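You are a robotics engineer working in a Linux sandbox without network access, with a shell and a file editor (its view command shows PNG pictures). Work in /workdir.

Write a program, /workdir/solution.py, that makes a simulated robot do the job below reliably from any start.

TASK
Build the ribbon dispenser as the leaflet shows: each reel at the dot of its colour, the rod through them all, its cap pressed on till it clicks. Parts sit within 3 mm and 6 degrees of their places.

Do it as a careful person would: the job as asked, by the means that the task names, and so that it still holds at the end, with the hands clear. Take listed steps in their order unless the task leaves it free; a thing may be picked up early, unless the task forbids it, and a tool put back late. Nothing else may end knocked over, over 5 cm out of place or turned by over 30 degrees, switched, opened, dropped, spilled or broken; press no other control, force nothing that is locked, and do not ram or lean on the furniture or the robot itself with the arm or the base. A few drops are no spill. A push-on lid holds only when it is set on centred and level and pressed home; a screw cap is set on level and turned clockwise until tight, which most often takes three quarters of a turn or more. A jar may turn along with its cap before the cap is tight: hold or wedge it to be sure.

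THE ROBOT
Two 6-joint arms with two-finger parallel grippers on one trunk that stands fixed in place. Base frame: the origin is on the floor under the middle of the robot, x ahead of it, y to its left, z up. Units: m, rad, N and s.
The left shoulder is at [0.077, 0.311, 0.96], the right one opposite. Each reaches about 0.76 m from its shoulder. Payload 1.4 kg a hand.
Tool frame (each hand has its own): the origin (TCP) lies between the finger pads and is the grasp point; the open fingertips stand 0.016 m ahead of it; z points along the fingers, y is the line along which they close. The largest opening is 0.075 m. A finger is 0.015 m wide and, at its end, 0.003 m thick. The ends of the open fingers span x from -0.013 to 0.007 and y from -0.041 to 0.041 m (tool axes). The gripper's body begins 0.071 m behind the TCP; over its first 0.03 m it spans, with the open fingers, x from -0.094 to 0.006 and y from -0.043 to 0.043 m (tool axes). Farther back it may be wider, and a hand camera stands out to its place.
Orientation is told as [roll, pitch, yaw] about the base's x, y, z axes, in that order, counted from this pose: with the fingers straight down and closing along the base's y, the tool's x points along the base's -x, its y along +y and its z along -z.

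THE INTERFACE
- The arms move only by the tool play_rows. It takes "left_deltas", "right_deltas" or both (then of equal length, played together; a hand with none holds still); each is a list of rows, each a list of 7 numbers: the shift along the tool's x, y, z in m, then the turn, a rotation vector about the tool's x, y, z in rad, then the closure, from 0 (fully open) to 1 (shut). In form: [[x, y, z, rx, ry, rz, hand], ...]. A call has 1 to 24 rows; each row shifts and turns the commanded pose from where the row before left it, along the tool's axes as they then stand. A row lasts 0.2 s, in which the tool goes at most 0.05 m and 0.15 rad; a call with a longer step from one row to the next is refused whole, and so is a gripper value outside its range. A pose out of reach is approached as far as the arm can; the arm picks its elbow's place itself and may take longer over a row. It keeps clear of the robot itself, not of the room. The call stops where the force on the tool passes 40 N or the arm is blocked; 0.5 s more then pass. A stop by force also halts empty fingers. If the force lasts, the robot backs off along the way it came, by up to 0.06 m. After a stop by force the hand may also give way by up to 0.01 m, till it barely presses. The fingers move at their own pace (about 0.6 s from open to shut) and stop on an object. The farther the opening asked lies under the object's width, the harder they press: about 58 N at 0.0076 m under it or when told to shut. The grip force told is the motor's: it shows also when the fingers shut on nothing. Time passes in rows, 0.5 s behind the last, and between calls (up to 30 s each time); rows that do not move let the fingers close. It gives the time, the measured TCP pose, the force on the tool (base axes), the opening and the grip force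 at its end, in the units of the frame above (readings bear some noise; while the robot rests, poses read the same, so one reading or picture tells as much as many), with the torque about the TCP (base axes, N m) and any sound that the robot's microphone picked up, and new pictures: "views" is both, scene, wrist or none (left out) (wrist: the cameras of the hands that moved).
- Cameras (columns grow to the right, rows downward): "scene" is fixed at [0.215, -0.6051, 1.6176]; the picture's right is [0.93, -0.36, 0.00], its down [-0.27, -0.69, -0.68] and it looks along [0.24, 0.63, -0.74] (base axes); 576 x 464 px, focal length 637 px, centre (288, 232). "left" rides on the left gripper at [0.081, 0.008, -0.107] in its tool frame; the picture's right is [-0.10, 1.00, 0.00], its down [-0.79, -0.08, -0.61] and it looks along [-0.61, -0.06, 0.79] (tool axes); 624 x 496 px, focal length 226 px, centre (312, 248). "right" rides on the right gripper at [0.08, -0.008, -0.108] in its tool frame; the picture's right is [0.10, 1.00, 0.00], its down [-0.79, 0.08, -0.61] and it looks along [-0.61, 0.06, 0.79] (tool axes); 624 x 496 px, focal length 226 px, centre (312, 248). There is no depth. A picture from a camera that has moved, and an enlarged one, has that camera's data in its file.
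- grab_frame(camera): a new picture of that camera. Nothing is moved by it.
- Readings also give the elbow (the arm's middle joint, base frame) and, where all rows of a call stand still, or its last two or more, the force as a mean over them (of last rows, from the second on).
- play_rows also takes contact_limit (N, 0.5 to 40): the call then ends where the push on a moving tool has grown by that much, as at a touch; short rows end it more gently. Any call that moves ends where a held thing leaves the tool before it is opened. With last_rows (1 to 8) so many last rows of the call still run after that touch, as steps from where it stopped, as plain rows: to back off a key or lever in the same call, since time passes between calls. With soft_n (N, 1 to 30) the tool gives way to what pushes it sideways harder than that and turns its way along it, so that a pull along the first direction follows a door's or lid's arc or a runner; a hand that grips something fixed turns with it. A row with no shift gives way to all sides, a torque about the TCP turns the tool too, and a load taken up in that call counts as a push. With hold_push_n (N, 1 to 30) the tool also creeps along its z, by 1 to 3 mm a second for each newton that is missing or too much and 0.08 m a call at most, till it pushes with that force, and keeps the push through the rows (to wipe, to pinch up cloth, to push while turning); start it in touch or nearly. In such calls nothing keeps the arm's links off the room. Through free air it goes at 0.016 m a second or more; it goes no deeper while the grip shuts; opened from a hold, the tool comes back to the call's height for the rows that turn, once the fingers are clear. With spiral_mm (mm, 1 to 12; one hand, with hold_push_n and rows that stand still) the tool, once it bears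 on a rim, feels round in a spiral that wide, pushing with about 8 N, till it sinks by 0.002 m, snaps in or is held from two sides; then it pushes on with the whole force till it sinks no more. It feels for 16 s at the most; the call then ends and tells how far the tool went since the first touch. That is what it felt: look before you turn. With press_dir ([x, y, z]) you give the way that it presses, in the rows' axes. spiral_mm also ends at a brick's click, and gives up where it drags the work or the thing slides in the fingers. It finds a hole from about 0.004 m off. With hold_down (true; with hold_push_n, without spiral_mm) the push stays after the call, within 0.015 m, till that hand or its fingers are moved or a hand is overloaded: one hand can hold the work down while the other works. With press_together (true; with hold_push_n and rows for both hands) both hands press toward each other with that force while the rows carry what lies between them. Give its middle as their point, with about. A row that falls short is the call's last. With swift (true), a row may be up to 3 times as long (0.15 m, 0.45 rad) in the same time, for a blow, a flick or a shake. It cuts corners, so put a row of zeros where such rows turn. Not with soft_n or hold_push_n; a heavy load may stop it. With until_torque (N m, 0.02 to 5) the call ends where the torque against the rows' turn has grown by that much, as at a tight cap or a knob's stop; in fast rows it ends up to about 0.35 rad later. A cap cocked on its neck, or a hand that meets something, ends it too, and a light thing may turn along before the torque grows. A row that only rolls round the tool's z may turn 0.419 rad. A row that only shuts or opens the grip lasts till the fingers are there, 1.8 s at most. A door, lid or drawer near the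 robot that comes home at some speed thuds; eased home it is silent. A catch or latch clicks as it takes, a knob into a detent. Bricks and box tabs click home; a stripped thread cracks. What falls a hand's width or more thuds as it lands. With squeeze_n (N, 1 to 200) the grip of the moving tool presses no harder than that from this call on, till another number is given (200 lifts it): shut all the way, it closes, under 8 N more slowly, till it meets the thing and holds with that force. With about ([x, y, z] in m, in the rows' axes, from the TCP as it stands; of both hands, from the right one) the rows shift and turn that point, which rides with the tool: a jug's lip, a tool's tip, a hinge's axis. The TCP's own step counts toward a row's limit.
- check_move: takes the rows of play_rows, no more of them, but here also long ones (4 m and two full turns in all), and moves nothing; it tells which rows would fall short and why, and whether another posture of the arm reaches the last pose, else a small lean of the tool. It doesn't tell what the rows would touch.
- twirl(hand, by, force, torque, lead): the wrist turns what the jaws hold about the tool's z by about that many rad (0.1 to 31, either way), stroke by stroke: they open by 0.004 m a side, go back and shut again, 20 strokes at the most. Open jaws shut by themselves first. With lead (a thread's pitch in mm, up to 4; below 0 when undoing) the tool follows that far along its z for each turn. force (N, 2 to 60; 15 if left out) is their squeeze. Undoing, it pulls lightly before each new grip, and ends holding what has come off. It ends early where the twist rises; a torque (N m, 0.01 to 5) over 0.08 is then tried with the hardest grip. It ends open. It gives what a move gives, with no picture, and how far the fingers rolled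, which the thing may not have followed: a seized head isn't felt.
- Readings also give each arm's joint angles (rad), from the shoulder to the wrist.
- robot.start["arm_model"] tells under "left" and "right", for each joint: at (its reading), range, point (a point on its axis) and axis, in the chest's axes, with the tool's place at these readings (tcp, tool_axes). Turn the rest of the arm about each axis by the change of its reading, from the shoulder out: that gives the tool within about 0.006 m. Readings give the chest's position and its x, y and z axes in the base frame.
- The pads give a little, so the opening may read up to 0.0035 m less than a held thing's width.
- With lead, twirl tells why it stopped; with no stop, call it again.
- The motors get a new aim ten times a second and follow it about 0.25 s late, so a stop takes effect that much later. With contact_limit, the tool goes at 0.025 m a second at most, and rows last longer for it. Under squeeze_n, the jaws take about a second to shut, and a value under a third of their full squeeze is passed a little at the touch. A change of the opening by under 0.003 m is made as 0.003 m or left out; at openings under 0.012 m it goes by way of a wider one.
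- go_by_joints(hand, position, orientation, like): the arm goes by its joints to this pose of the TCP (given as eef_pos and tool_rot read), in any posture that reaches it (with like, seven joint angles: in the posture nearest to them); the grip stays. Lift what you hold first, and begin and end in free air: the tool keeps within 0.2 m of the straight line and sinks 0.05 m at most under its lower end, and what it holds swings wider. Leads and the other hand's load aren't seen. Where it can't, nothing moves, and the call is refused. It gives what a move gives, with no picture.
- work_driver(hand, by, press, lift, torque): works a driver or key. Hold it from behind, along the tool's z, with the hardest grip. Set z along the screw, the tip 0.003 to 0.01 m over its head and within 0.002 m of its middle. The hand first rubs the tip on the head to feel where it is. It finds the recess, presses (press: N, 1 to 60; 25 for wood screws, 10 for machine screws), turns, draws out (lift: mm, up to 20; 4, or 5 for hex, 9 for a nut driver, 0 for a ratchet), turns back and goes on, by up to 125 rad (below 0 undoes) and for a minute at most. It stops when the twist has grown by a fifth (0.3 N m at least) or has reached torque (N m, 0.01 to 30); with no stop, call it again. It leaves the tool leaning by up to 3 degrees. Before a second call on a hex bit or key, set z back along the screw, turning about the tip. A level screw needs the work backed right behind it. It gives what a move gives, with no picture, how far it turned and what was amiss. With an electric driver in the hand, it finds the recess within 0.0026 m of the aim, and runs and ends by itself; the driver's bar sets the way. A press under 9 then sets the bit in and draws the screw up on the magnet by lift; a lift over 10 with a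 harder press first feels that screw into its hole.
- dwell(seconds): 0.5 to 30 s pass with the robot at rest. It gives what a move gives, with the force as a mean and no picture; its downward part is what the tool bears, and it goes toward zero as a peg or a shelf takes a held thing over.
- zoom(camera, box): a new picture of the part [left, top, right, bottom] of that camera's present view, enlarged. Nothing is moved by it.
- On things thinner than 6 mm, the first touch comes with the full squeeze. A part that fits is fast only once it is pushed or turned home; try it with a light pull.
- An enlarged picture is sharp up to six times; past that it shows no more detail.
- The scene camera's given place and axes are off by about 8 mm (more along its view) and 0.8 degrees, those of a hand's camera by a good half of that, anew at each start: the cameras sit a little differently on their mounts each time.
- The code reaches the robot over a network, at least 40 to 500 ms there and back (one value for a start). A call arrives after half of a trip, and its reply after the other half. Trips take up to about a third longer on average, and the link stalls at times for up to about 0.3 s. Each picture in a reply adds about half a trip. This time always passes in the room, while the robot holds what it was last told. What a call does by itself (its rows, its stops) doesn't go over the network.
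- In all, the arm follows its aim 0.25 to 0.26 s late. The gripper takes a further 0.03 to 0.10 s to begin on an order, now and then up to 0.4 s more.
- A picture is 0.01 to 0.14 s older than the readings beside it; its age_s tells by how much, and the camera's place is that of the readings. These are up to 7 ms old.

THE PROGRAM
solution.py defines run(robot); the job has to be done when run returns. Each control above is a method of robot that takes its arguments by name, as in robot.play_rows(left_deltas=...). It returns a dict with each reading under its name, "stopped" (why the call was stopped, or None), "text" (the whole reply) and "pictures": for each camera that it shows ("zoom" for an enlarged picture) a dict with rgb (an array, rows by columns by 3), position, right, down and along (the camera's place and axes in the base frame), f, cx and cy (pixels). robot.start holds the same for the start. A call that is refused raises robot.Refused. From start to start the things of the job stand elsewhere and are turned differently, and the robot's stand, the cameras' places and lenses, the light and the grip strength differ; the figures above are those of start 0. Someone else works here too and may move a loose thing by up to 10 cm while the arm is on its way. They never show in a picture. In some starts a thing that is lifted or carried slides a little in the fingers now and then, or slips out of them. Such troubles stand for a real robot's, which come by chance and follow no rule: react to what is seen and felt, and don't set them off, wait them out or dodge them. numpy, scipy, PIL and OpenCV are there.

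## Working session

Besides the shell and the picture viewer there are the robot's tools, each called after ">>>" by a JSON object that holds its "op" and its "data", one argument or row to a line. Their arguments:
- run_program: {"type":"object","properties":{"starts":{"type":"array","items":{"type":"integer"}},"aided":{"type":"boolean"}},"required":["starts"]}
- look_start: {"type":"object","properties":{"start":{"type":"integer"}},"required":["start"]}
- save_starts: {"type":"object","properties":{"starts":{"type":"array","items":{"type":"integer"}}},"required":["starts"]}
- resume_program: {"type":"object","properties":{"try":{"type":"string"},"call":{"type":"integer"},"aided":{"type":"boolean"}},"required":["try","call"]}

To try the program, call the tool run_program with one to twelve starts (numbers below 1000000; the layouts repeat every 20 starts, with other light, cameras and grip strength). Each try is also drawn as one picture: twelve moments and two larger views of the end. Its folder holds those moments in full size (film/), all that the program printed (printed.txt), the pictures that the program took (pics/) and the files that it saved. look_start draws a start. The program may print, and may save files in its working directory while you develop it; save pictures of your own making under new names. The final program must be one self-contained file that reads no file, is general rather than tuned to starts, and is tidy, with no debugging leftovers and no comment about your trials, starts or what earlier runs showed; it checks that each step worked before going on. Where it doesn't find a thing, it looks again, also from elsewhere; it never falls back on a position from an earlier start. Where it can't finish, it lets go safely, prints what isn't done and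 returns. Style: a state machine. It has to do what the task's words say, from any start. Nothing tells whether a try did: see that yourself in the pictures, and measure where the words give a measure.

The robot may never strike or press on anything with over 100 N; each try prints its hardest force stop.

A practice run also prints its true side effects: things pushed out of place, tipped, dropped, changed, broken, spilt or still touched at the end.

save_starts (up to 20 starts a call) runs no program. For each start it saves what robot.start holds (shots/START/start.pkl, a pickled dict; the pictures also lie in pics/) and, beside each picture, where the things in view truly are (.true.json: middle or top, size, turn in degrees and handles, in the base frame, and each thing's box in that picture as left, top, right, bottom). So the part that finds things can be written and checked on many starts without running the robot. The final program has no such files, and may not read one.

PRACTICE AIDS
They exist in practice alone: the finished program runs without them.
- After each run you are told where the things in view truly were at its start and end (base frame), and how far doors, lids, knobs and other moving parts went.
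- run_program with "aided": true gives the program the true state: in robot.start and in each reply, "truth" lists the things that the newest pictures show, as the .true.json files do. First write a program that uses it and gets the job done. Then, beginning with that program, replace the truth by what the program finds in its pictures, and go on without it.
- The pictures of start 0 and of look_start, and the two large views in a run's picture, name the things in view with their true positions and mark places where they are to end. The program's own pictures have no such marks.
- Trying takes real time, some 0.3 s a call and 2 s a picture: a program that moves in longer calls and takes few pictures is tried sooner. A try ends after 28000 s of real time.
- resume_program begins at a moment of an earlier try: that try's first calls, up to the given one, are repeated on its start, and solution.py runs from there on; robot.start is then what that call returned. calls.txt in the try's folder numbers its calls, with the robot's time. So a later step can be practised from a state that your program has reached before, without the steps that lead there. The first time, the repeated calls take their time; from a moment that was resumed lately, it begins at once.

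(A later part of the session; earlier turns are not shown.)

```bash
cd /workdir && cat src/j_rod.py src/y_job.py
```

```text
# ---------------------------------------------------------------- the rod

BOARD_FACE = BOARD_SLOT + BOARD_THICKNESS / 2
END_GAP = 0.002  # between each board and the head or the cap
ROD_SEAT = pose((0, BOARD_FACE + END_GAP + HEAD_LENGTH - ROD_HALF_LENGTH, AXIS_HEIGHT))
ROD_TIP = np.array([0, -ROD_HALF_LENGTH, 0])
STROKE = 2 * ROD_HALF_LENGTH - HEAD_LENGTH - END_GAP
ROD_IN_HAND = (0.005, 0.003, 0.005, 0.04, 0.001, 0.03)
ROD_PIVOTS = (0.0, 0.04, -0.04, 0.08, -0.08, 0.13, -0.13, 0.2, -0.2)
END_LEAN = 0.55
DIP = 0.01  # so that the rod rides on the dividers and does not lift them
# How the rod's tip is aimed at each attempt: across the cradle and upward.
ROD_AIMS = ((0, 0), (0, 0), (0, 2), (2, 0), (-2, 0), (0, -2), (0, 4), (3, 3), (-3, 3))


def end_grip(hand, inner_end, depth):
    """The tool's pose to hold the head or the cap, leaning away from the dispenser.

    The fingers keep behind the part's inner end and reach this depth below its axis."""
    axes = tool_axes(hand.outward * np.pi / 2, -END_LEAN)
    front, lowest = axes @ (0.0057, 0, 0.016), axes @ (-0.0048, 0, 0.016)
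    return pose((0, inner_end + hand.outward * 0.002 - front[1], -depth - lowest[2]), axes)


def least_roll(hand, grip, frames):
    """The least turn about the part's axis with which the arm reaches all the frames."""
    for roll in map(rolled, np.arange(0, 0.9, 0.05)):
        if all(hand.leeway(frame @ roll @ grip) > 0.06 for frame in frames):
            return roll
    raise Setback(f"the {hand.side} hand cannot reach that far")


def pick_by_end(load, grip, opening):
    """Picks up the rod or the cap, rolled a little about its axis if that helps the arm to reach."""
    hand, thing = load.hand, load.thing
    for roll in map(rolled, (0.0, 0.05, 0.1)):
        if has_room(hand, thing.levelled(thing.frame) @ roll @ grip, 0.04, opening, load.bench.bodies(thing)):
            load.take(roll @ grip, opening)
            load.held = load.held @ roll
            return
    raise thing.awkward()


def draw_off(load):
    """Takes the rod or the cap out along its axis, if it is at the dispenser."""
    hand = load.hand
    x, y, z = place(inverse(load.bench.cradle.frame), load.corners).T
    way = CRADLE_HALF_LENGTH + 0.025 - (hand.outward * y).min()
    if way > 0 and np.hypot(x, z - AXIS_HEIGHT).min() < 0.02:
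        hand.move(shifted(hand.tool, hand.outward * way * load.frame[:3, 1]), 0.007, free=False)


def thread_rod(bench):
    """Takes the rod by its head and feeds it in from the red end."""
    hand, observer, rod, cradle = bench.left, bench.right, bench.rod, bench.cradle
    load = Load(bench, hand, rod, 2 * HEAD_RADIUS)
    grip = end_grip(hand, ROD_HALF_LENGTH - HEAD_LENGTH, 0.007)
    roll = least_roll(hand, grip, [cradle.frame @ ROD_SEAT @ pose(out * Y) for out in (0, STROKE + 0.03)])

    def drawn(out, across=0.0, up=0.0):
        """The rod drawn out this far, dipping toward its tip, and the tip aimed aside."""
        inside = max(0.0, STROKE - out)
        aim, pivot = np.array([across, 0, up]), ROD_TIP + inside * Y
        if inside < 0.03:
            swing = pose(pivot + aim, rotation(DIP * X))
        else:
            swing = pose(pivot, rotation(DIP * X + np.cross(aim, Y) / max(inside, 0.06)))
        return cradle.frame @ ROD_SEAT @ pose(out * Y) @ swing @ pose(-pivot) @ roll

    def left_over():
        return place(inverse(cradle.frame @ ROD_SEAT), load.frame[:3, 3])[1]

    def say(tag): note(tag, mm(place(inverse(cradle.frame @ ROD_SEAT) @ load.frame, ROD_TIP) - ROD_TIP), mm(difference(load.frame, drawn(0))[3:]), hand.force, hand.opening)

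    def follow_cradle():
        return bench.close_view(observer, place(cradle.frame, [(0, 0.05, 0.04)]), reach=0.022)[1]

    def line_up():
        """Holds the tip before the board and measures it from two sides, till it is where it was thought to be."""
        for _ in range(3):
            hand.settle(load.tool_for(drawn(STROKE + 0.025)), 0.002, place(load.held, ROD_TIP))
            tip, views = place(load.frame, ROD_TIP), []
            for vantage in ((-0.5, 0.31, 0.6, 0.5), (-1.1, 0.33, 0.1, 0.3)):
                bench.watch(observer, tip, *vantage)
                views.insert(0, load.side_view())
            if load.measure(views, ROD_IN_HAND, ROD_PIVOTS) and np.linalg.norm(place(load.frame, ROD_TIP) - tip) < 0.01:
                return
            load.check()
        raise Setback("the rod is not clearly seen in the hand")

    def feed(correction, *aim):
        """Pushes the rod in, step by step, and tells whether it got home. The observer follows the cradle."""
        out = left_over()
        while out > 0.002 and left_over() < out + 0.007:
            out = max(left_over() - 0.017, -0.001)
            target = load.tool_for(drawn(out, *aim))
            hand.move(target, 0.007)
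            hand.settle(target, (0.0015, 0.02, 0.0012), tries=3)
            load.check()
            cradle.frame = correction @ follow_cradle(); say(f"in {mm(out)}")
        return left_over() < 0.004

    observer.park()
    pick_by_end(load, grip, 2 * HEAD_RADIUS + 0.02)
    load.carry(drawn(STROKE + 0.025))
    for aim in np.array(ROD_AIMS) / 1000:
        if left_over() > STROKE:
            line_up()
            correction = cradle.frame @ inverse(follow_cradle())
            hand.move(load.tool_for(drawn(STROKE + 0.006, *aim)), 0.008)
            hand.settle(load.tool_for(drawn(STROKE + 0.006, *aim)), (0.001, 0.003, 0.001),
                        place(load.held, ROD_TIP)); say("poised")
        if feed(correction, *aim):
            load.release(0.016)
            return bench.examine(hand, rod)
        out = STROKE + 0.025 if left_over() > STROKE - 0.02 else left_over() + 0.018
        hand.move(load.tool_for(drawn(out)), 0.007, free=False); say("back")
    raise Setback("the rod does not go through")


# ---------------------------------------------------------------- the job

MOST_SETBACKS = 10  # in a row, with no part fitted between them
MOST_DRAGS, MOST_NUDGES = 14, 4


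def seat_at(y):
    return pose((0, y, AXIS_HEIGHT))


def first_loose(parts, direction):
    """The loose part that comes first along this direction on the table."""
    return min((part for part in parts if part.status is Status.LOOSE), key=lambda part: part.frame[:2, 3] @ direction)


class Job:
    """The state machine. Each state is a method that returns the next state, or None at the end."""

    def __init__(self, robot):
        self.robot, self.bench = robot, Bench(robot)
        self.calibrated = self.centred = False
        self.setbacks = self.most_fitted = self.drags = self.nudges = 0

    def run(self):
        state = self.choose_step
        while state is not None:
            try:
                state = state()
            except (Setback, self.robot.Refused) as setback:
                print(f"Setback: {setback}.")
                self.setbacks += 1
                state = self.recover if self.setbacks <= MOST_SETBACKS else self.give_up

    def choose_step(self):
        """Whatever is unknown or in the way comes first, then the leaflet's steps, each with its awkward parts last."""
        bench = self.bench
        fitted = bench.having(Status.FITTED)
        if len(fitted) > self.most_fitted:
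            self.most_fitted, self.setbacks = len(fitted), 0
            for part in bench.having(Status.AWKWARD):
                part.status = Status.LOOSE
        if not self.calibrated:
            return self.calibrate
        if bench.cradle.status is Status.MISSING:
            return self.find_cradle
        if bench.having(Status.MISSING):
            return self.find_parts
        for part in bench.having(Status.LOOSE, Status.AWKWARD):
            part.seat = None
            if bench.on_cradle(part):
                return functools.partial(self.rearrange, part)
            if not stands(part.frame) and part is not bench.cap:
                part.status = Status.AWKWARD
        if not fitted and not CradleRoute(bench).arrived:
            return self.place_cradle
        for parts, step in ((bench.boards, self.fit_board), (bench.dividers, self.fit_divider),
                            (bench.reels, self.fit_reel), ([bench.rod], self.fit_rod), ([bench.cap], self.fit_cap)):
            waiting = [part for part in parts if part not in fitted]
            if any(part.status is Status.LOOSE for part in waiting):
                return step
            if waiting:
                return functools.partial(self.rearrange, waiting[0])
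        return self.finish if self.centred else self.centre_rod

    # -- finding things

    def calibrate(self):
        bench = self.bench
        bench.cradle.status = Status.MISSING
        for hand in bench.hands:
            hand.doubt_calibration()
            hand.park()
        for hand in (bench.right, bench.left):
            bench.other(hand).park()
            bench.calibrate(hand)
        self.calibrated = True
        return self.choose_step

    def find_cradle(self):
        bench, cradle = self.bench, self.bench.cradle
        hand = bench.hands[self.setbacks % 2]
        bench.other(hand).park()
        cradle.found(cradle.levelled(bench.discover_cradle(hand).frame))
        return self.choose_step

    def find_parts(self):
        """Looks for the missing parts in the seats they were meant for, and then on the table."""
        bench = self.bench
        for part in bench.having(Status.MISSING):
            if part.seat is not None and part is not bench.cap:
                hand = bench.left if place(part.seat, part.focus)[1] > 0 else bench.right
                bench.face_seat(hand, part)
                if bench.glance(hand, part) is not None:
                    part.status = Status.FITTED
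        if bench.having(Status.MISSING):
            bench.survey()
        return self.choose_step

    def rearrange(self, part):
        self.setbacks += 1
        if self.setbacks > MOST_SETBACKS:
            return self.give_up
        rearrange(self.bench, part)
        return self.choose_step

    # -- the steps of the leaflet

    def place_cradle(self):
        self.drags += 1
        if self.drags > MOST_DRAGS:
            return self.give_up
        drag_cradle(self.bench, *CradleRoute(self.bench).first_stroke())
        return self.choose_step

    def fit_plate(self, plates, places, order):
        """Slots the next loose plate into the first free place."""
        taken = [plate.seat[1, 3] for plate in plates if plate.status is Status.FITTED]
        plate = first_loose(plates, order)
        plate.seat = seat_at(next(y for y in places if y not in taken))
        slot_plate(self.bench, plate)
        return self.choose_step

    def fit_board(self):
        return self.fit_plate(self.bench.boards, (BOARD_SLOT, -BOARD_SLOT), (0, -1))

    def fit_divider(self):
        return self.fit_plate(self.bench.dividers, PITCH * np.arange(-2, 3), (1, -0.3))

    def fit_reel(self):
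        reels = self.bench.reels
        reel = first_loose(reels, (1, 0.3))
        reel.seat = seat_at(bay(reels.index(reel)))
        lay_reel(self.bench, reel)
        return self.choose_step

    def fit_rod(self):
        self.bench.rod.seat = ROD_SEAT
        thread_rod(self.bench)
        return self.choose_step

    def fit_cap(self):
        self.bench.cap.seat = CAP_SEAT
        fit_cap(self.bench)
        return self.choose_step

    def centre_rod(self):
        excess = rod_excess(self.bench)
        self.centred = abs(excess) < 1.5 * CENTRED
        if not self.centred:
            self.nudges += 1
            if self.nudges > MOST_NUDGES:
                return self.give_up
            nudge_rod(self.bench, excess)
        return self.choose_step

    # -- trouble and the end

    def recover(self):
        """Empties the hands and takes them clear of everything."""
        bench = self.bench
        for load in sorted(bench.loads, key=lambda load: load.thing.status is not Status.FITTED):
            load.hand.rest()
            load.check()
            if load.thing.status is Status.FITTED:
                load.hand.relax()
                load.release(0.016)
                continue
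            if load.thing in (bench.rod, bench.cap):
                draw_off(load)
            put_back(load)
        for hand in bench.hands:
            if hand.closure == 1:
                hand.set_opening(hand.opening + 0.014)
            hand.park()
        return self.choose_step

    def give_up(self):
        bench = self.bench
        for _ in range(3):
            with contextlib.suppress(Setback, self.robot.Refused):
                self.recover()
                break
        for load in list(bench.loads):
            with contextlib.suppress(Setback, self.robot.Refused):
                load.release(0.016, Status.MISSING)
        undone = [part.name for part in bench.parts if part.status is not Status.FITTED]
        print("Not done: " + (", ".join(undone) + " not fitted." if undone else "the rod is not centred."))

    def finish(self):
        """Checks once more that the plates and reels are in their seats, and takes the hands away."""
        bench = self.bench
        bench.face(bench.right, bench.cradle.frame[:3, 3] + AXIS_HEIGHT * Z)
        for part in (*bench.boards, *bench.dividers, *bench.reels):
            bench.examine(bench.right, part)
        for hand in bench.hands:
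            hand.park()
        print("The dispenser is built.")
```

```bash
cd /workdir && cat src/e_hand.py
```

```text
# ---------------------------------------------------------------- the hands

FULL_OPENING = 0.075
CLEAR_HEIGHT = TABLE + 0.105  # above everything on the table
MOVING_JOINTS = [0, 1, 3, 4, 5, 6]
ELBOW_UP = np.array([0.0, 0.5, 1.5, 0.9, 1.57, 0.0])
DOWN = np.diag([-1.0, 1.0, -1.0])
# How far each joint's command must lead before the joint follows, and the spread of its play.
FRICTION_LEAD = np.array([0.003, 0.015, 0.007, 0.006, 0.005, 0.005])
JOINT_STIFFNESS = np.array([80, 80, 80, 10, 10, 10])  # N m / rad
JOINT_PLAY = np.array([0.002, 0.003, 0.003, 0.004, 0.003, 0.003])
STRAIGHTEST, STEADY_ELBOW = 0.72, 1.0  # a nearly straight arm wobbles after each move
FLEX = 0.0015  # how far the arm gives under a light push without its readings showing it
SHELF_FRONT, SHELF_TOP, COLUMN_RADIUS = 0.16, 0.852, 0.05  # the robot's own body


class Setback(Exception):
    """A step did not work out as planned."""


def tool_axes(yaw=0.0, pitch=0.0, roll=0.0):
    """Fingers down, tipped away from the hand's camera by pitch, and turned by yaw."""
    return rotation(Z * yaw) @ rotation(-Y * pitch) @ rotation(X * roll) @ DOWN


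class Chain:
    """The kinematics of an arm."""

    def __init__(self, model, chest):
        self.zero, self.limits = (np.array(model[key])[MOVING_JOINTS] for key in ("at", "range"))
        self.points = place(chest, model["point"])[MOVING_JOINTS]
        self.axes = unit(np.array(model["axis"]) @ chest[:3, :3].T)[MOVING_JOINTS]
        self.tool = chest @ pose(model["tcp"], orthonormal(np.transpose(model["tool_axes"])))

    def forward(self, joints):
        """The tool's pose, and how each joint nudges it."""
        frame, points, axes = np.eye(4), [], []
        for point, axis, angle in zip(self.points, self.axes, joints - self.zero):
            points.append(place(frame, point))
            axes.append(frame[:3, :3] @ axis)
            turn = rotation(axis * angle)
            frame = frame @ pose(point - turn @ point, turn)
        frame = frame @ self.tool
        return frame, np.c_[np.cross(axes, frame[:3, 3] - points), axes].T

    def solve(self, target, joints):
        for _ in range(25):
            frame, rates = self.forward(joints)
            error = difference(target, frame)
            if np.abs(error).max() < 1e-6:
                return joints
            step = np.linalg.solve(rates.T @ rates + 1e-6 * np.eye(6), rates.T @ error)
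            joints = joints + step * min(1.0, 0.5 / np.abs(step).max())
        return None


class Hand:
    """An arm with its gripper and camera. Poses are true ones, as far as calibration tells."""

    def __init__(self, robot, side):
        start = robot.start
        self.robot, self.side = robot, side
        self.outward = 1 if side == "left" else -1
        self.chain = Chain(start["arm_model"][side],
                           pose(start["chest position"], np.transpose(start["chest axes"])))
        self.base = self.chain.points[0]
        self.errors = np.zeros(18)  # of the six joint readings, the arm's stand and the camera's mount
        self.doubt_calibration()
        self.friction = FRICTION_LEAD
        self.note(start)
        self.command = self.chain.forward(self.joints)[0]
        self.closure = 1 - min(1.0, self.opening / FULL_OPENING)
        picture = start["pictures"][side]
        self.white = white_point(picture["rgb"])
        self.told_mount = inverse(self.command) @ picture_frame(picture)

    def note(self, reply):
        self.reply = reply
        axes = Rotation.from_euler("xyz", reply[self.side + "_tool_rot"]).as_matrix() @ DOWN
        self.joints = np.array(reply[self.side + "_joint angles"])[MOVING_JOINTS]
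        self.note_pose(pose(reply[self.side + "_eef_pos"], axes))
        self.opening = reply[self.side + "_grip_width"]

    def note_pose(self, reading):
        joints = self.chain.solve(reading, self.joints)
        if joints is not None:
            self.joints = joints

    # -- calibration

    def doubt_calibration(self):
        """Starts learning anew, halfway between what was told and what was learnt."""
        self.lessons, self.errors = 0, self.errors / 2
        self.doubt = np.diag([0.05, 0.02, 0.025, 0.06, 0.04, 0.05, 0.025, 0.025, 0.006, 0.01, 0.012, 0.0,
                              0.005, 0.005, 0.005, 0.007, 0.007, 0.007]) ** 2

    @property
    def stand(self):
        """Takes poses from where the arm is told to stand to where it does."""
        return nudged(pose(self.base), self.errors[6:12]) @ pose(-self.base)

    def tool_at(self, joints):
        frame, rates = self.chain.forward(joints + self.errors[:6])
        return self.stand @ frame, rates

    @property
    def tool(self):
        return self.tool_at(self.joints)[0]

    @property
    def mount(self):
        return nudged(self.told_mount, self.errors[12:])

    def joints_for(self, target):
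        """The joint readings that put the tool there, or None where it is out of reach."""
        way = target[:3, 3] - self.base
        bearing = np.arctan2(way[1], way[0])
        guess = ELBOW_UP + self.outward * np.array([-bearing, 0, 0, 0, 0, wrapped(heading(target) - bearing)])
        joints = self.chain.solve(inverse(self.stand) @ target, guess)
        return None if joints is None else joints - self.errors[:6]

    def leeway(self, target):
        """How far (rad) the joints stay from their limits with the tool there, or from a clash with the body."""
        joints = self.joints_for(target)
        if joints is None:
            return -1.0
        low, high = self.chain.limits.T
        x, y, z = place(self.chain.forward(joints)[0], gripper_points(0.045)).T
        body = np.minimum(np.maximum(x - SHELF_FRONT, z - SHELF_TOP),
                          np.hypot(x - self.base[0], y - self.base[1]) - COLUMN_RADIUS)
        return min((joints - low - (0, 0, STRAIGHTEST, 0, 0, 0)).min(), (high - joints - (0, 0, 0, 0.1, 0, 0)).min(),
                   10 * body.min())

    def rates_at(self, point):
        """How each of the errors nudges a frame that rides with the camera at this point."""
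        tool, arm = self.tool_at(self.joints)
        stand, mount = np.eye(6), np.kron(np.eye(2), tool[:3, :3])
        for rates, origin in ((arm, tool), (stand, pose(self.base)), (mount, tool @ self.mount)):
            rates[:3] += np.cross(rates[3:].T, point - origin[:3, 3]).T
        return np.c_[arm, stand, mount]

    def learn(self, sighting, known, own=False):
        """Corrects the calibration by a sighting of a thing whose pose is known, unless they disagree.

        Of the hand's own fingers, only the camera's mount can be learnt."""
        rates, error = self.rates_at(sighting.frame[:3, 3]), difference(known, sighting.frame)
        rates[:, :12] *= not own
        noise = rates[:, :6] * JOINT_PLAY ** 2 @ rates[:, :6].T + 4 * np.linalg.inv(sighting.weight)
        weight = np.linalg.inv(rates @ self.doubt @ rates.T + noise)
        if sighting.score < SURE or error @ weight @ error > 40:
            return False
        gain = self.doubt @ rates.T @ weight
        self.errors = self.errors + gain @ error
        self.doubt = self.doubt - gain @ rates @ self.doubt
        self.lessons += 1
        return True

    def learn_mount(self):
        """Measures where the camera sits, from how it sees the fingers."""
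        view = self.look(place(self.tool, lattice((-0.04, 0.01, 2), (-0.06, 0.06, 2), (-0.04, 0.02, 2))))
        view.blinds = ()
        sighting = locate(finger_outline(self.opening), self.tool, [0.006] * 3 + [0.03] * 3, [view], reach=0.012)
        note("fingers", round(sighting.score, 2), mm(difference(sighting.frame, self.tool)))
        return sighting.score > 0.8 and self.learn(sighting, self.tool, own=True)

    # -- seeing

    def look(self, points=None):
        """A view of this hand's camera, enlarged round the points if any are given."""
        if points is None:
            picture = self.robot.grab_frame(camera=self.side)["pictures"][self.side]
            self.white = white_point(picture["rgb"])
        else:
            picture = self.robot.zoom(camera=self.side, box=self.box_round(points))["pictures"]["zoom"]
        self.note_pose(picture_frame(picture) @ inverse(self.told_mount))
        return View(picture, self.tool @ self.mount, self.white,
                    [(gripper_shape(self.opening), inverse(self.mount))])

    def box_round(self, points):
        whole = self.robot.start["pictures"][self.side]
        size = np.array(whole["rgb"].shape[1::-1])
        local = place(inverse(self.tool @ self.mount), points)
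        pixels = np.clip(size / 2 + whole["f"] * local[:, :2] / np.maximum(local[:, 2:], 0.01), 0, size)
        half = size / 2 * np.clip(((np.ptp(pixels, axis=0) + 16) / size).max(), 0.2, 1.0)
        middle = np.clip((pixels.min(0) + pixels.max(0)) / 2, half, size - half)
        return [float(value) for value in (*(middle - half), *(middle + half))]

    # -- moving

    def rows(self, commands):
        """The rows that lead the command through these poses."""
        result = []
        for command in commands:
            step, self.command = inverse(self.command) @ command, command
            result.append([*map(float, (*step[:3, 3], *rotation_vector(step[:3, :3]), self.closure))])
        return result

    def follow(self, reply):
        """Takes in the reply to a move, and tells whether the move was cut short."""
        self.note(reply)
        stopped = bool(reply["stopped"]) or "out of reach" in reply["text"]
        if stopped:
            self.command = self.chain.forward(self.joints)[0]
        return stopped

    def play(self, commands, **options):
        """Sends the tool through these commanded poses, one a row, and tells whether it was stopped."""
        for first in range(0, len(commands), 24):
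            rows = self.rows(commands[first:first + 24])
            if self.follow(self.robot.play_rows(**{self.side + "_deltas": rows}, **options)):
                return True
        return False

    def rest(self):
        self.note(self.robot.dwell(seconds=0.8))

    def steer(self, goal, pace=0.03, free=True, **options):
        """Takes the joints to these readings, with commands that lead by the joints' friction.

        After a move in free air, what it missed by corrects the leads and the believed command."""
        if np.abs(goal - self.joints).max() > 2.2 and self.steer((goal + self.joints) / 2, pace, free, **options):
            return True  # the halfway pose makes the wrist turn the right way round
        way = np.tanh((goal - self.joints) / 0.003)
        far = np.abs(goal - self.joints) > 0.015
        lead = self.friction * way
        start, end = (self.chain.forward(joints + lead)[0] for joints in (self.joints, goal))
        stopped = self.play([*line(self.command, start, 0.04), *line(start, end, pace)], **options)
        if stopped and free and not self.reply["stopped"]:  # the straight way leads out of reach
            path = np.linspace(self.joints, goal + lead, int(np.abs(goal - self.joints).sum() / 0.06) + 2)
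            stopped = self.play([self.chain.forward(joints)[0] for joints in path[1:]], **options)
        if self.joints[2] < STEADY_ELBOW:
            self.rest()
        if free and not stopped:
            miss = np.clip(self.joints - goal, -0.02, 0.02)
            self.friction = np.clip(self.friction - 0.2 * miss * way * far, 0.0, 0.03)
            self.command = self.chain.forward(goal + lead + np.where(far, 0.3, 0.6) * miss)[0]
        return stopped

    def move(self, target, pace=0.03, **options):
        goal = self.joints_for(target)
        if goal is None:
            raise Setback(f"the {self.side} hand cannot reach its goal")
        return self.steer(goal, pace, **options)

    def settle(self, target, tolerance=0.001, point=(0, 0, 0), tries=6):
        """Brings this point of the tool frame within the tolerance (one, or one per axis) of its place."""
        for _ in range(tries):
            error = difference(target @ pose(point), self.tool @ pose(point))
            if np.linalg.norm(error[:3] / tolerance) < 1 and np.linalg.norm(error[3:]) < 0.015:
                return True
            self.move(between(self.tool, target, 0.7), 0.01)
        return False

    def relax(self):
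        """Takes the command back to where the arm is, so that it no longer pushes."""
        self.steer(self.joints, free=False)

    def feel_table(self, over):
        """Lowers the fingers from this pose onto the table, and tells how much higher it is than believed."""
        fingers = gripper_points(self.opening)
        self.move(shifted(over, Z * (TABLE - 0.008 - place(over, fingers)[:, 2].min())), 0.004, free=False)
        return place(self.tool, fingers)[:, 2].min() - TABLE + FLEX

    def lifted(self, frame, height):
        """The frame raised to this height at least, and drawn in toward the arm's base if need be."""
        raised = shifted(frame, Z * max(0.0, height - frame[2, 3]))
        inward = unit((self.base - frame[:3, 3]) * (1, 1, 0))
        for way in np.arange(0, 0.2, 0.01):
            if self.leeway(shifted(raised, inward * way)) > 0:
                return shifted(raised, inward * way)
        return raised

    def travel(self, target, cargo=()):
        """Goes up, across and down to the target. The cargo is the points of a load, in the tool frame."""
        points = np.array([*gripper_points(FULL_OPENING), *cargo])
        height = CLEAR_HEIGHT - min((points @ frame[2, :3]).min() for frame in (self.tool, target))
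        legs = [(self.lifted(self.tool, height), 0.02)] if self.tool[2, 3] < height - 0.012 else []
        if target[2, 3] < height - 0.012:
            legs += [(self.lifted(target, height), 0.03), (target, 0.02)]
        else:
            legs += [(target, 0.03)]
        for goal, pace in legs:
            if self.move(goal, pace) and np.linalg.norm(difference(goal, self.tool)[:3]) > 0.03:
                raise Setback(f"the {self.side} hand was stopped on its way")

    def park(self):
        home = pose((self.base[0] + 0.24, self.base[1] + 0.06 * self.outward, TABLE + 0.2), tool_axes())
        if np.linalg.norm(difference(home, self.tool)) > 0.06:
            self.travel(home)

    def give_way(self, target):
        """Parks, unless there is room for the other hand at its target."""
        if self.outward * (self.tool[1, 3] - target[1, 3]) < 0.21:
            self.park()

    def vantage(self, point, distance, yaw=0.0, pitch=0.0, roll=0.0, slant=0.2):
        """A pose, tipped more if need be, from which the camera sees the point at this slant to the fingers."""
        ahead = self.mount[:3, 3] + distance * unit(np.array([-slant, 0.0, 1.0]))
        for tipped in np.arange(pitch, 1.0, 0.05):
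            axes = tool_axes(yaw, tipped, roll)
            if self.leeway(pose(point - axes @ ahead, axes)) > 0.03:
                return pose(point - axes @ ahead, axes)
        return None

    def set_opening(self, opening, **options):
        self.closure = float(np.clip(1 - opening / FULL_OPENING, 0, 1))
        self.play([self.command], **options)

    def open_wide(self):
        """Takes the fingers out of the camera's way."""
        if self.closure > 0.1:
            self.set_opening(FULL_OPENING)

    def grip(self, width, squeeze=200):
        """Shuts the fingers and tells whether they hold something of this width."""
        self.set_opening(0.0, squeeze_n=squeeze)
        return self.holds(width)

    def holds(self, width):
        return width - 0.0042 < self.opening < width + 0.002


def line(start, end, pace):
    """Poses from start (left out) to end, at most pace (m) apart."""
    step = difference(end, start)
    count = int(np.ceil(max(np.linalg.norm(step[:3]) / pace, np.linalg.norm(step[3:]) / (3 * pace), 1e-6)))
    return [nudged(start, step * k / count) for k in range(1, count + 1)]
```

```bash
cd /workdir && cat src/f_bench.py src/c_parts.py
```

```text
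# ---------------------------------------------------------------- the bench

# Spreads of poses along a thing's own axes: standing on the table, fallen over on it, fitted in the cradle,
# and that of the cradle in a close view.
STANDING = (0.008, 0.008, 0.0012, 0.008, 0.008, 0.15)
FALLEN = (0.008, 0.003, 0.008, 0.06, 0.15, 0.06)
SEATED = (0.002, 0.003, 0.002, 0.04, 0.03, 0.03)
ON_TABLE = (0.005, 0.005, 0.004, 0.01, 0.012, 0.03)
SAG = 0.003  # how much the height of the table seems to change with the arm's posture
# Where the cameras are aimed, round after round: how far beyond the cradle, and how far to the left.
SURVEY_ROUNDS = (
    ((-0.18, 0.14), (-0.18, 0.3), (-0.07, 0.27), (-0.07, 0.15),
     (-0.18, -0.1), (-0.18, -0.26), (-0.07, -0.24), (-0.07, -0.11)),
    ((-0.25, -0.2), (-0.13, -0.33), (-0.25, 0.24), (-0.13, 0.38)),
    ((0.03, 0.36), (0.06, 0.1), (-0.22, 0.02), (0.06, -0.07), (0.03, -0.32)),
)
CRADLE_SEARCH = ((0.48, 0.03), (0.38, 0.0), (0.6, 0.0), (0.48, 0.15), (0.48, -0.12))
HEIGHT_ERRORS = (0.0, 0.025, -0.025)  # of a camera whose arm is not yet calibrated
ENOUGH_LESSONS = 6

Status = enum.Enum("Status", "MISSING LOOSE AWKWARD HELD FITTED")


def lie(height, tip=0.0, turn=np.pi, step=np.pi / 12):
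    """The poses at x = y = 0, heading by heading, of a thing that rests at this height, tipped about its x axis."""
    return [pose((0, 0, TABLE + height), rotation(Z * yaw) @ rotation(X * tip))
            for yaw in np.arange(0, turn - 1e-6, step)]


def plate_lies(thickness):
    flat = [lie(height + thickness / 2, np.pi / 2, 2 * np.pi) for height in (0.0, CRADLE_FOOT + WALL_TOP)]
    return [lie(HOLE_HEIGHT), *flat]


def stands(frame):
    return frame[2, 2] > 0.7


def resting_spread(frame):
    return STANDING if stands(frame) else FALLEN


class Thing:
    """A part of the kit. Its lies are the ways in which it can rest, the usual one first."""

    def __init__(self, name, shape, lies, sure=SURE, play=0.005, squeeze=200, focus=(0, 0, 0)):
        self.name, self.shape, self.lies = name, shape, lies
        self.sure = sure  # the score that tells it from its look-alikes, such as the leaflet's print
        self.play = play  # how far it may lie from its seat along the rod
        self.squeeze = squeeze  # the hardest grip that it takes
        self.focus = focus  # the point to look at once it is fitted
        self.status = Status.MISSING
        self.frame = None  # where it was last known to be loose
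        self.home = None  # where it was first seen, and where its holder stays
        self.seat = None  # the pose in the cradle that it has or is meant for

    def found(self, frame):
        self.frame, self.status = frame, Status.LOOSE
        self.home = frame if self.home is None else self.home

    def lost(self, why):
        self.status = Status.MISSING
        return Setback(f"the {self.name} {why}")

    def awkward(self):
        self.status = Status.AWKWARD
        return Setback(f"no hand can take the {self.name} as it lies")

    def levelled(self, frame):
        nearest = min((rests[0] for rests in self.lies), key=lambda rest: np.linalg.norm(rest[2] - frame[2]))
        return levelled(frame, nearest)


class Bench:
    """What is known of the things on the table, and the ways to find out more."""

    def __init__(self, robot):
        self.left, self.right = self.hands = Hand(robot, "left"), Hand(robot, "right")
        board = plate_shape("brown", BOARD_HEIGHT, BOARD_THICKNESS, 0.0052)
        divider = plate_shape("tan", DIVIDER_HEIGHT, DIVIDER_THICKNESS, 0.0067)
        reel_lies = [lie(REEL_RADIUS), lie(REEL_WIDTH / 2, np.pi / 2, step=np.pi)]
        rod_lies = [lie(*how, 2 * np.pi, np.pi / 45) for how in ((ROD_REST_HEIGHT, 0.0), (0.0072, 0.0255))]
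        cap_lies = [lie(CAP_RADIUS), *(lie(CAP_LENGTH / 2, tip, step=np.pi) for tip in (np.pi / 2, -np.pi / 2))]
        self.cradle = Thing("cradle", cradle_shape(), [lie(CRADLE_FOOT, 0.0, 2 * np.pi, np.pi / 18)])
        self.boards = [Thing("end board", board, plate_lies(BOARD_THICKNESS)) for _ in range(2)]
        self.dividers = [Thing("divider", divider, plate_lies(DIVIDER_THICKNESS)) for _ in range(5)]
        self.reels = [Thing(colour + " reel", reel_shape(colour), reel_lies, squeeze=25) for colour in REEL_COLOURS]
        self.rod = Thing("rod", rod_shape(), rod_lies, play=0.012, focus=ROD_HALF_LENGTH * Y)
        self.cap = Thing("cap", cap_shape(), cap_lies, sure=0.82, play=0.008)
        self.parts = [self.rod, *self.reels, *self.boards, *self.dividers, self.cap]
        self.loads = []

    def other(self, hand):
        return self.right if hand is self.left else self.left

    def nearest_hands(self, thing):
        return self.hands if thing.frame[1, 3] > 0 else self.hands[::-1]

    def having(self, *statuses):
        return [part for part in self.parts if part.status in statuses]

    def seat_of(self, part):
        return self.cradle.frame @ part.seat

    def loose_bodies(self, *without):
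        return [(part.shape, part.frame) for part in self.having(Status.LOOSE, Status.AWKWARD) if part not in without]

    def bodies(self, *without):
        """The shapes and poses of the things whose places are known."""
        cradle = [] if self.cradle in without else [(self.cradle.shape, self.cradle.frame)]
        fitted = [(part.shape, self.seat_of(part)) for part in self.having(Status.FITTED) if part not in without]
        return cradle + fitted + self.loose_bodies(*without)

    def on_cradle(self, thing):
        near = gap(thing.frame[None, :3, 3], [(self.cradle.shape, self.cradle.frame)]) < 0.02
        return near and not stands(thing.frame) and thing.frame[2, 3] > TABLE + WALL_TOP

    def holders(self):
        """The places that parts have left, where their holders stand."""
        return [(part.shape, part.home) for part in self.parts if part.home is not None and (
            part.status is not Status.LOOSE or np.linalg.norm(difference(part.frame, part.home)[:2]) > 0.015)]

    # -- the cradle

    def laden_cradle(self):
        """The cradle's shape with the parts that are in it."""
        shape = copy.copy(self.cradle.shape)
        shape.riders = [(part.shape, part.seat) for part in self.having(Status.FITTED)]
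        return shape

    def discover_cradle(self, hand):
        """Searches the table for the cradle, from one place after another."""
        shape, spread = self.laden_cradle(), [0.02] * 3 + [0.06, 0.06, 0.2]
        if shape.riders:  # of its wood, only the wall between the dots is sure to show
            shape.inside = np.array(lattice((-0.039, -0.033, 2), (-3 * PITCH, 3 * PITCH, 7), (0.014, 0.027, 2)))
        last = [] if self.cradle.frame is None else [self.cradle.frame[:2, 3] - (0.04, 0.0)]
        for x, y in (*last, *CRADLE_SEARCH):
            vantage = hand.vantage(np.array([x, y, TABLE]), 0.38, -0.3 * hand.outward)
            if vantage is not None:
                hand.travel(vantage)
                view, sightings = hand.look(), []
                for error in HEIGHT_ERRORS if hand.lessons < ENOUGH_LESSONS else (0.0,):
                    rests = [shifted(rest, error * Z) for rest in self.cradle.lies[0]]
                    sightings += itertools.islice(search(shape, rests, spread, view, []), 1)
                note("discover", [(round(s.score, 2), s.count, *mm(s.frame[:3, 3])) for s in sightings])
                if sightings:
                    return max(sightings, key=lambda sighting: sighting.score)
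        raise Setback("the cradle is not to be seen")

    def overview(self, hand):
        """A whole view, from which the hand also learns if the cradle shows where it is believed to be."""
        view, frame = hand.look(), self.cradle.frame
        sighting = locate(self.laden_cradle(), frame, [0.01] * 3 + [0.04] * 3, [view], self.loose_bodies(), 0.02)
        if sighting.count > 150:
            hand.learn(sighting, frame)
        note(hand.side, round(sighting.score, 2), mm(difference(sighting.frame, frame)), hand.lessons)
        view.frame = hand.tool @ hand.mount
        return view

    def calibrate(self, hand):
        """Learns the errors of the arm's readings from views of the cradle."""
        cradle, sighting = self.cradle, self.discover_cradle(hand)
        if cradle.status is Status.MISSING:
            cradle.found(cradle.levelled(sighting.frame))
        hand.learn(sighting, cradle.frame)
        views = ((0.30, -0.3, 0.0, 0.0), (0.24, 0.4, 0.1, 0.0), (0.26, -1.2, 0.3, 0.0), (0.23, 0.0, 0.6, 0.0),
                 (0.30, -0.3, 0.1, -0.5), (0.22, -0.8, 0.0, 0.3), (0.21, 0.0, 0.1, 0.0))
        mounted = False
        for distance, yaw, pitch, roll in views:
            vantage = hand.vantage(cradle.frame[:3, 3] + 0.02 * Z, distance, yaw * hand.outward, pitch,
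                                   roll * hand.outward)
            if vantage is not None:
                hand.travel(vantage)
                mounted = mounted or hand.learn_mount()
                self.overview(hand)
        note(hand.lessons, mm(hand.errors), mm(np.sqrt(np.diag(hand.doubt))))
        if not mounted or hand.lessons < ENOUGH_LESSONS:
            raise Setback(f"the views of the {hand.side} hand do not agree")

    def close_view(self, hand, points, loads=(), reach=0.012):
        """An enlarged view of the points and the cradle near them, and the cradle's pose as it shows there."""
        cradle = self.cradle
        along = place(inverse(cradle.frame), points)[:, 1].mean()
        along = np.clip(along, 0.09 - CRADLE_HALF_LENGTH, CRADLE_HALF_LENGTH - 0.09)
        near = place(cradle.frame, lattice((-0.045, 0.045, 2), (along - 0.07, along + 0.07, 2), (0, 0.03, 2)))
        other, others = self.other(hand), [*self.loose_bodies(), *loads]
        for span in (reach, 0.03):
            view = hand.look(np.r_[near, points])
            view.blinds += [(gripper_shape(other.opening, 0.005), inverse(view.frame) @ other.tool)]
            sighting = locate(self.laden_cradle(), cradle.frame, ON_TABLE, [view], others, span)
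            if np.linalg.norm(difference(sighting.frame, cradle.frame)[:3]) > 0.012:
                sighting = locate(self.laden_cradle(), sighting.frame, ON_TABLE, [view], others, 0.008)
            note("close view", hand.side, round(sighting.score, 2), sighting.count, mm(difference(sighting.frame, cradle.frame)))
            if sighting.score > SURE:
                return view, sighting.frame
            keep("close")
            show("bad", view, [(cradle.shape, sighting.frame)], [*self.bodies(cradle), *loads])
            hand.rest()
        raise cradle.lost("is not where it was")

    # -- single things

    def face(self, hand, point, yaw=0.0, distance=0.22, pitch=0.2, slant=0.3):
        """Takes the hand to where its camera sees the point. Yaw is counted toward the hand's own side."""
        vantage = hand.vantage(point, distance, yaw * hand.outward, pitch, slant=slant)
        if vantage is None:
            raise Setback(f"the {hand.side} hand cannot get a view")
        self.other(hand).give_way(vantage)
        hand.travel(vantage)

    def face_seat(self, hand, part, yaw=0.0):
        self.face(hand, place(self.seat_of(part), part.focus), yaw)

    def watch(self, hand, point, yaw=-1.2, distance=0.42, pitch=0.35, slant=0.5):
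        """Posts the hand, clear of the other, where its camera sees that one's work."""
        vantage = hand.vantage(point, distance, yaw * hand.outward, pitch, slant=slant)
        if vantage is None:
            raise Setback(f"the {hand.side} hand cannot get a view")
        hand.open_wide()
        hand.travel(vantage)

    def confirm(self, hand, thing, reach=0.012):
        """Makes sure by a close look that a loose thing is where it was last seen, and gives the view."""
        box = place(thing.frame, list(itertools.product(*np.transpose(thing.shape.bounds) + (-reach, reach))))
        view, others = hand.look(box), self.bodies(thing)
        spread = resting_spread(thing.frame) + np.r_[SAG * np.abs(thing.frame[2, :3]), 0, 0, 0]
        sighting = locate(thing.shape, thing.levelled(thing.frame), spread, [view], others, reach)
        note("inspect", thing.name, round(sighting.score, 2), sighting.count, mm(difference(sighting.frame, thing.frame)))
        if sighting.score < 0.7: keep("inspect")
        show(thing.name.replace(" ", "_"), view, [(thing.shape, sighting.frame)], others)
        if sighting.score < SURE or sighting.count < 30:
            raise thing.lost("is not where it was")
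        thing.frame = sighting.frame
        return view

    def seat_view(self, hand, part):
        """A close view of a part's seat, by which the cradle's pose is measured anew."""
        round_it = place(self.seat_of(part) @ pose(part.focus), lattice(*[(-0.03, 0.03, 2)] * 3))
        view, self.cradle.frame = self.close_view(hand, round_it)
        return view

    def glance(self, hand, part):
        """How far a part lies from its seat, in the cradle's axes, or None unless it is seen there."""
        view = self.seat_view(hand, part)
        sighting = locate(part.shape, self.seat_of(part), SEATED, [view], self.bodies(part), 0.8 * part.play)
        offset = difference(inverse(self.cradle.frame) @ sighting.frame, part.seat)
        note("   offset", part.name, round(sighting.score, 2), sighting.count, mm(offset))
        if sighting.score > SURE and sighting.count > 15 and np.linalg.norm(offset[:3] / (0.005, part.play, 0.006)) < 1:
            return offset
        keep("offset")
        show("unseated", view, [(part.shape, self.seat_of(part))], self.bodies(part))
        return None

    def examine(self, hand, part):
        """Makes sure that a part sits in its seat, by looks from elsewhere if need be, and gives its offset."""
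        for yaw in (None, 0.0, -0.7):
            if yaw is not None:
                self.face_seat(hand, part, yaw)
            offset = self.glance(hand, part)
            if offset is not None:
                return offset
        part.frame = self.seat_of(part)
        raise part.lost("does not sit right")

    # -- the whole table

    def pick_out(self, views, thorough):
        """Gives the missing parts the places on which most views agree. A thorough search is for all their lies."""
        missing = self.having(Status.MISSING)
        for shape in dict.fromkeys(part.shape for part in missing):
            if shape is self.cap.shape and self.rod.status is Status.MISSING:
                continue  # the rod's head looks like the cap
            alike = [part for part in missing if part.shape is shape]
            others, candidates = self.bodies(), []
            for view in views:
                agreed = best_apart(shape, candidates, others, max(0.75, alike[0].sure))
                for rests in alike[0].lies[:None if thorough else 1] * (len(agreed) < len(alike)):
                    spread, known = resting_spread(rests[0]), others + agreed
                    candidates += [corroborate(shape, rests[0], spread, sighting, views, known)
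                                   for sighting in search(shape, rests, spread, view, known, 4 + 2 * len(alike))]
            note("candidates", alike[0].name, [(round(c.score, 2), int(c.count), *mm(c.frame[:3, 3]).round().tolist()) for c in candidates]) if thorough else None
            for part, (_, frame) in zip(alike, best_apart(shape, candidates, others, alike[0].sure)):
                part.found(frame)
                note("found", part.name, [(round(c.score, 2), int(c.count)) for c in candidates if c.frame is frame], mm(frame[:3, 3]), round(np.degrees(heading(frame))), frame[2, :3])
        show("survey", views[-1], self.bodies())

    def survey(self):
        """Looks over the table, first round where the missing parts last were, until all of them are found."""
        nearby = [[part.frame[:2, 3] + step for step in ((-0.08, -0.05), (-0.08, 0.05), (0.0, 0.0))]
                  for part in self.having(Status.MISSING) if part.frame is not None]
        rounds = [[(self.cradle.frame[0, 3] + ahead, y) for ahead, y in spots] for spots in SURVEY_ROUNDS]
        views = []
        for spots in nearby + rounds:
            thorough = bool(nearby or views)
            for x, y in spots:
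                hand, other = self.hands if y > 0 else self.hands[::-1]
                vantage = hand.vantage(np.array([max(x, 0.24), y, TABLE]), 0.28)
                if vantage is not None:
                    other.give_way(vantage)
                    hand.travel(vantage)
                    hand.open_wide()
                    views.append(self.overview(hand))
            self.pick_out(views, thorough)
            if not self.having(Status.MISSING):
                return
        raise Setback("not to be seen: " + ", ".join(part.name for part in self.having(Status.MISSING)))

# ---------------------------------------------------------------- the parts of the kit
# Every part has its y axis along the rod and its origin on the rod's line, except the cradle,
# whose origin is under its middle. In the cradle, y points to the red end and -x to the dots.

TABLE = 0.74
REEL_COLOURS = ("red", "orange", "yellow", "green", "blue", "purple")
CRADLE_HALF_LENGTH, CRADLE_HALF_WIDTH = 0.1215, 0.042
CRADLE_FOOT = 0.002  # the rounded lower edge, which the pictures don't show
WALL_TOP, FLOOR_TOP = 0.028, 0.012
PITCH = 0.0344
BOARD_SLOT = 0.1047
HOLE_HEIGHT = 0.0287
AXIS_HEIGHT = FLOOR_TOP + HOLE_HEIGHT
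BOARD_HEIGHT, BOARD_THICKNESS = 0.066, 0.009
DIVIDER_HEIGHT, DIVIDER_THICKNESS = 0.054, 0.006
REEL_RADIUS, REEL_WIDTH = 0.0245, 0.024
ROD_HALF_LENGTH, ROD_RADIUS, ROD_REST_HEIGHT = 0.127, 0.004, 0.016
HEAD_LENGTH, HEAD_RADIUS = 0.020, 0.010
CAP_LENGTH, CAP_RADIUS = 0.020, 0.009


def bay(index):
    return (2.5 - index) * PITCH


def cradle_shape():
    shape = Shape("brown", lattice((-0.027, 0.034, 4), (-0.113, 0.113, 12), (0.008, 0.027, 2)))
    length, width, top = CRADLE_HALF_LENGTH, CRADLE_HALF_WIDTH - 0.0001, WALL_TOP - 0.0004
    inner_length, inner_width = length - 0.0117, 0.0295
    shape.prism([(-width, 0.0003), (width, 0.0003), (width, top), (-width, top)],
                -length, length, 0.004, solid=False)
    shape.box((-width, width), (-length, length), (0, FLOOR_TOP))
    for side in (-1, 1):
        shape.box((side * inner_width, side * width), (-length, length), (0, top))
        shape.box((-width, width), (side * inner_length, side * length), (0, top))
        shape.edge((side * inner_width, -inner_length, top), (side * inner_width, inner_length, top),
                   (Z, -side * X), 0.006, FINE)
        shape.edge((-inner_width, side * inner_length, top), (inner_width, side * inner_length, top),
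                   (Z, -side * Y), 0.004, FINE)
    block = [(0.0066, FLOOR_TOP), (0.031, FLOOR_TOP - 0.001), (0.031, top + 0.0003), (0.0224, top + 0.0003)]
    for y, colour in zip(map(bay, range(6)), REEL_COLOURS):
        shape.marks.append((colour, lattice((-0.0385, -0.0335, 3), (y - 0.002, y + 0.002, 2), (WALL_TOP, WALL_TOP, 1))))
        shape.circle(np.array([-0.036, y, WALL_TOP + 0.0004]), Z, 0.005)
        shape.circle(np.array([-0.0425, y, 0.015]), -X, 0.008)
        for outline in (block, [(-x, z) for x, z in block[::-1]]):
            shape.prism(outline, y - 0.0138, y + 0.0138, 0.006, FINE)
    return shape


def plate_shape(colour, height, thickness, hole, corner=0.012):
    half, bottom, top = 0.029, -HOLE_HEIGHT, height - HOLE_HEIGHT
    shape = Shape(colour, lattice((-0.023, 0.023, 4), (0, 0, 1), (bottom + 0.014, top - 0.005, 5)))
    right = [(half - 0.0012, bottom), (half, bottom + 0.0012)]
    right += [(half - corner + corner * np.cos(a), top - corner + corner * np.sin(a))
              for a in np.linspace(0, np.pi / 2, 5)]
    shape.prism(right + [(-x, z) for x, z in right[::-1]], -thickness / 2, thickness / 2)
    for side in (-1, 1):
        shape.circle(side * Y * thickness / 2, side * Y, hole, 10)
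    return shape


def reel_shape(colour):
    shape = Shape(colour, [(x, y, z) for x, z in round_outline(0.018, 10) for y in (-0.008, 0, 0.008)])
    shape.distinct = 0.85  # the two edges of a flange blur into one
    half = REEL_WIDTH / 2
    for side in (-1, 1):
        shape.prism(round_outline(REEL_RADIUS, 32), *sorted((side * half, side * (half - 0.0012))))
        shape.circle(side * Y * half, side * Y, 0.0089)
    shape.prism(round_outline(REEL_RADIUS - 0.002, 32), -half + 0.0012, half - 0.0012, kind=ROUND)
    return shape


def rod_shape():
    """The head is at +y."""
    shape = Shape("brass", lattice((0, 0, 1), (-0.12, 0.105, 30), (0, 0, 1)))
    shape.marks.append(("black", lattice((-0.004, 0.004, 2), (0.114, 0.122, 2), (0, 0, 1))))
    end, neck = ROD_HALF_LENGTH, ROD_HALF_LENGTH - HEAD_LENGTH
    shape.lathe([(-end, 0.0015), (0.0053 - end, ROD_RADIUS), (neck, ROD_RADIUS)], 16, 0.0025)
    shape.lathe([(neck, HEAD_RADIUS), (end - 0.0016, HEAD_RADIUS), (end, HEAD_RADIUS - 0.0016)], 20, 0.0015)
    return shape


def cap_shape():
    """The opening is at +y."""
    shape = Shape("black", lattice((-0.005, 0.005, 3), (-0.007, 0.007, 3), (-0.004, 0.004, 2)))
    end = CAP_LENGTH / 2
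    shape.lathe([(-end, CAP_RADIUS - 0.002), (0.002 - end, CAP_RADIUS), (end - 0.001, CAP_RADIUS),
                 (end, CAP_RADIUS - 0.001)], 20, 0.001)
    return shape


@functools.cache
def gripper_points(opening):
    """Points on the fingers, the gripper's body and the camera, in the tool frame."""
    depths = np.linspace(0.016, -0.066, 18)
    far, thick = (np.interp(-depths, (-0.016, -0.004, 0.011, 0.04, 0.066), values) for values in (
        (-0.005, -0.016, -0.026, -0.047, -0.085), (0.003, 0.005, 0.007, 0.019, 0.030)))
    fingers = [(x, side * (opening / 2 + y), z) for z, back, width in zip(depths, far, thick)
               for x in np.linspace(back, 0.006, 4) for y in (0, width) for side in (-1, 1)]
    return np.array(fingers + lattice((-0.094, 0.008, 6), (-0.05, 0.05, 6), (-0.071, -0.11, 2))
                    + lattice((-0.08, -0.008, 3), (-0.036, 0.036, 3), (-0.14, -0.22, 3))
                    + lattice((0.06, 0.115, 4), (-0.032, 0.032, 4), (-0.088, -0.145, 3)))


def gripper_shape(opening, margin=0.002):
    """The fingers and the gripper's body in the tool frame, as a blind for the cameras."""
    shape = Shape("black")
    for side in (-1, 1):
        sections = [(0.016 + margin, -0.008, 0.003), (-0.008, -0.022, 0.007),
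                    (-0.035, -0.048, 0.019), (-0.066, -0.094, 0.030)]
        for pair in zip(sections, sections[1:]):
            shape.hull([(x, side * (opening / 2 + y), z) for z, far, thick in pair
                        for x in (far - margin, 0.007 + margin) for y in (-margin / 2, thick + margin)])
    shape.box((-0.094, 0.010), (-0.055, 0.055), (-0.062, -0.14))
    return shape


def finger_outline(opening):
    """The edges of the fingers as their own camera sees them."""
    shape = Shape("black")
    for side in (-1, 1):
        line = [(-0.0382, 0, -0.03), (-0.0158, 0, 0.004), (-0.0048, 0, 0.016), (0.0057, 0, 0.016),
                (0.0057, 0.0027, 0.016), (0.006, 0.0072, -0.0111), (0.006, 0.0193, -0.04)]
        line = [(x, side * (opening / 2 + y), z) for x, y, z in line]
        for start, end in zip(line, line[1:]):
            shape.edge(start, end, (X, X), 0.0015)
    return shape
```

```bash
cd /workdir && cat tol.py && ls runs | tail -30 && python3 tol.py 069 2>&1 | tail -60
```

```text
import numpy as np, sys
def check(name, yaw, xy):
    p=np.array(xy,float).reshape(-1,2); c=p[0]
    ax=p[1]-p[2]; plates=p[1:8]; u=np.linalg.svd(plates-plates.mean(0))[2][0]; u*=np.sign(u[1]); v=np.array([u[1],-u[0]])
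    a=(p[1:]-c)@u; b=(p[1:]-c)@v
    nom=np.r_[104.7,-104.7,34.4*np.arange(-2,3),34.4*(2.5-np.arange(6)),5,-122]
    d=np.hypot(a-nom,b)
    print(name,'plates %.1f reels %.1f rod %.1f cap %.1f'%(d[:7].max(),d[7:13].max(),d[13],d[14]),'| along: reels',np.round(a-nom,1)[7:13],'rod,cap',np.round(a-nom,1)[13:],'rod-cap %.1f'%(a[13]-a[14]))
062_start91
063_start84
064_start84
065_start87
066_start100
067_start101
067_start102
067_start103
067_start104
067_start105
067_start106
067_start107
067_start108
067_start109
067_start110
067_start120
067_start135
069_start111
069_start112
069_start113
069_start114
069_start115
069_start116
069_start117
069_start118
069_start119
069_start122
069_start129
069_start140
070_start112
```

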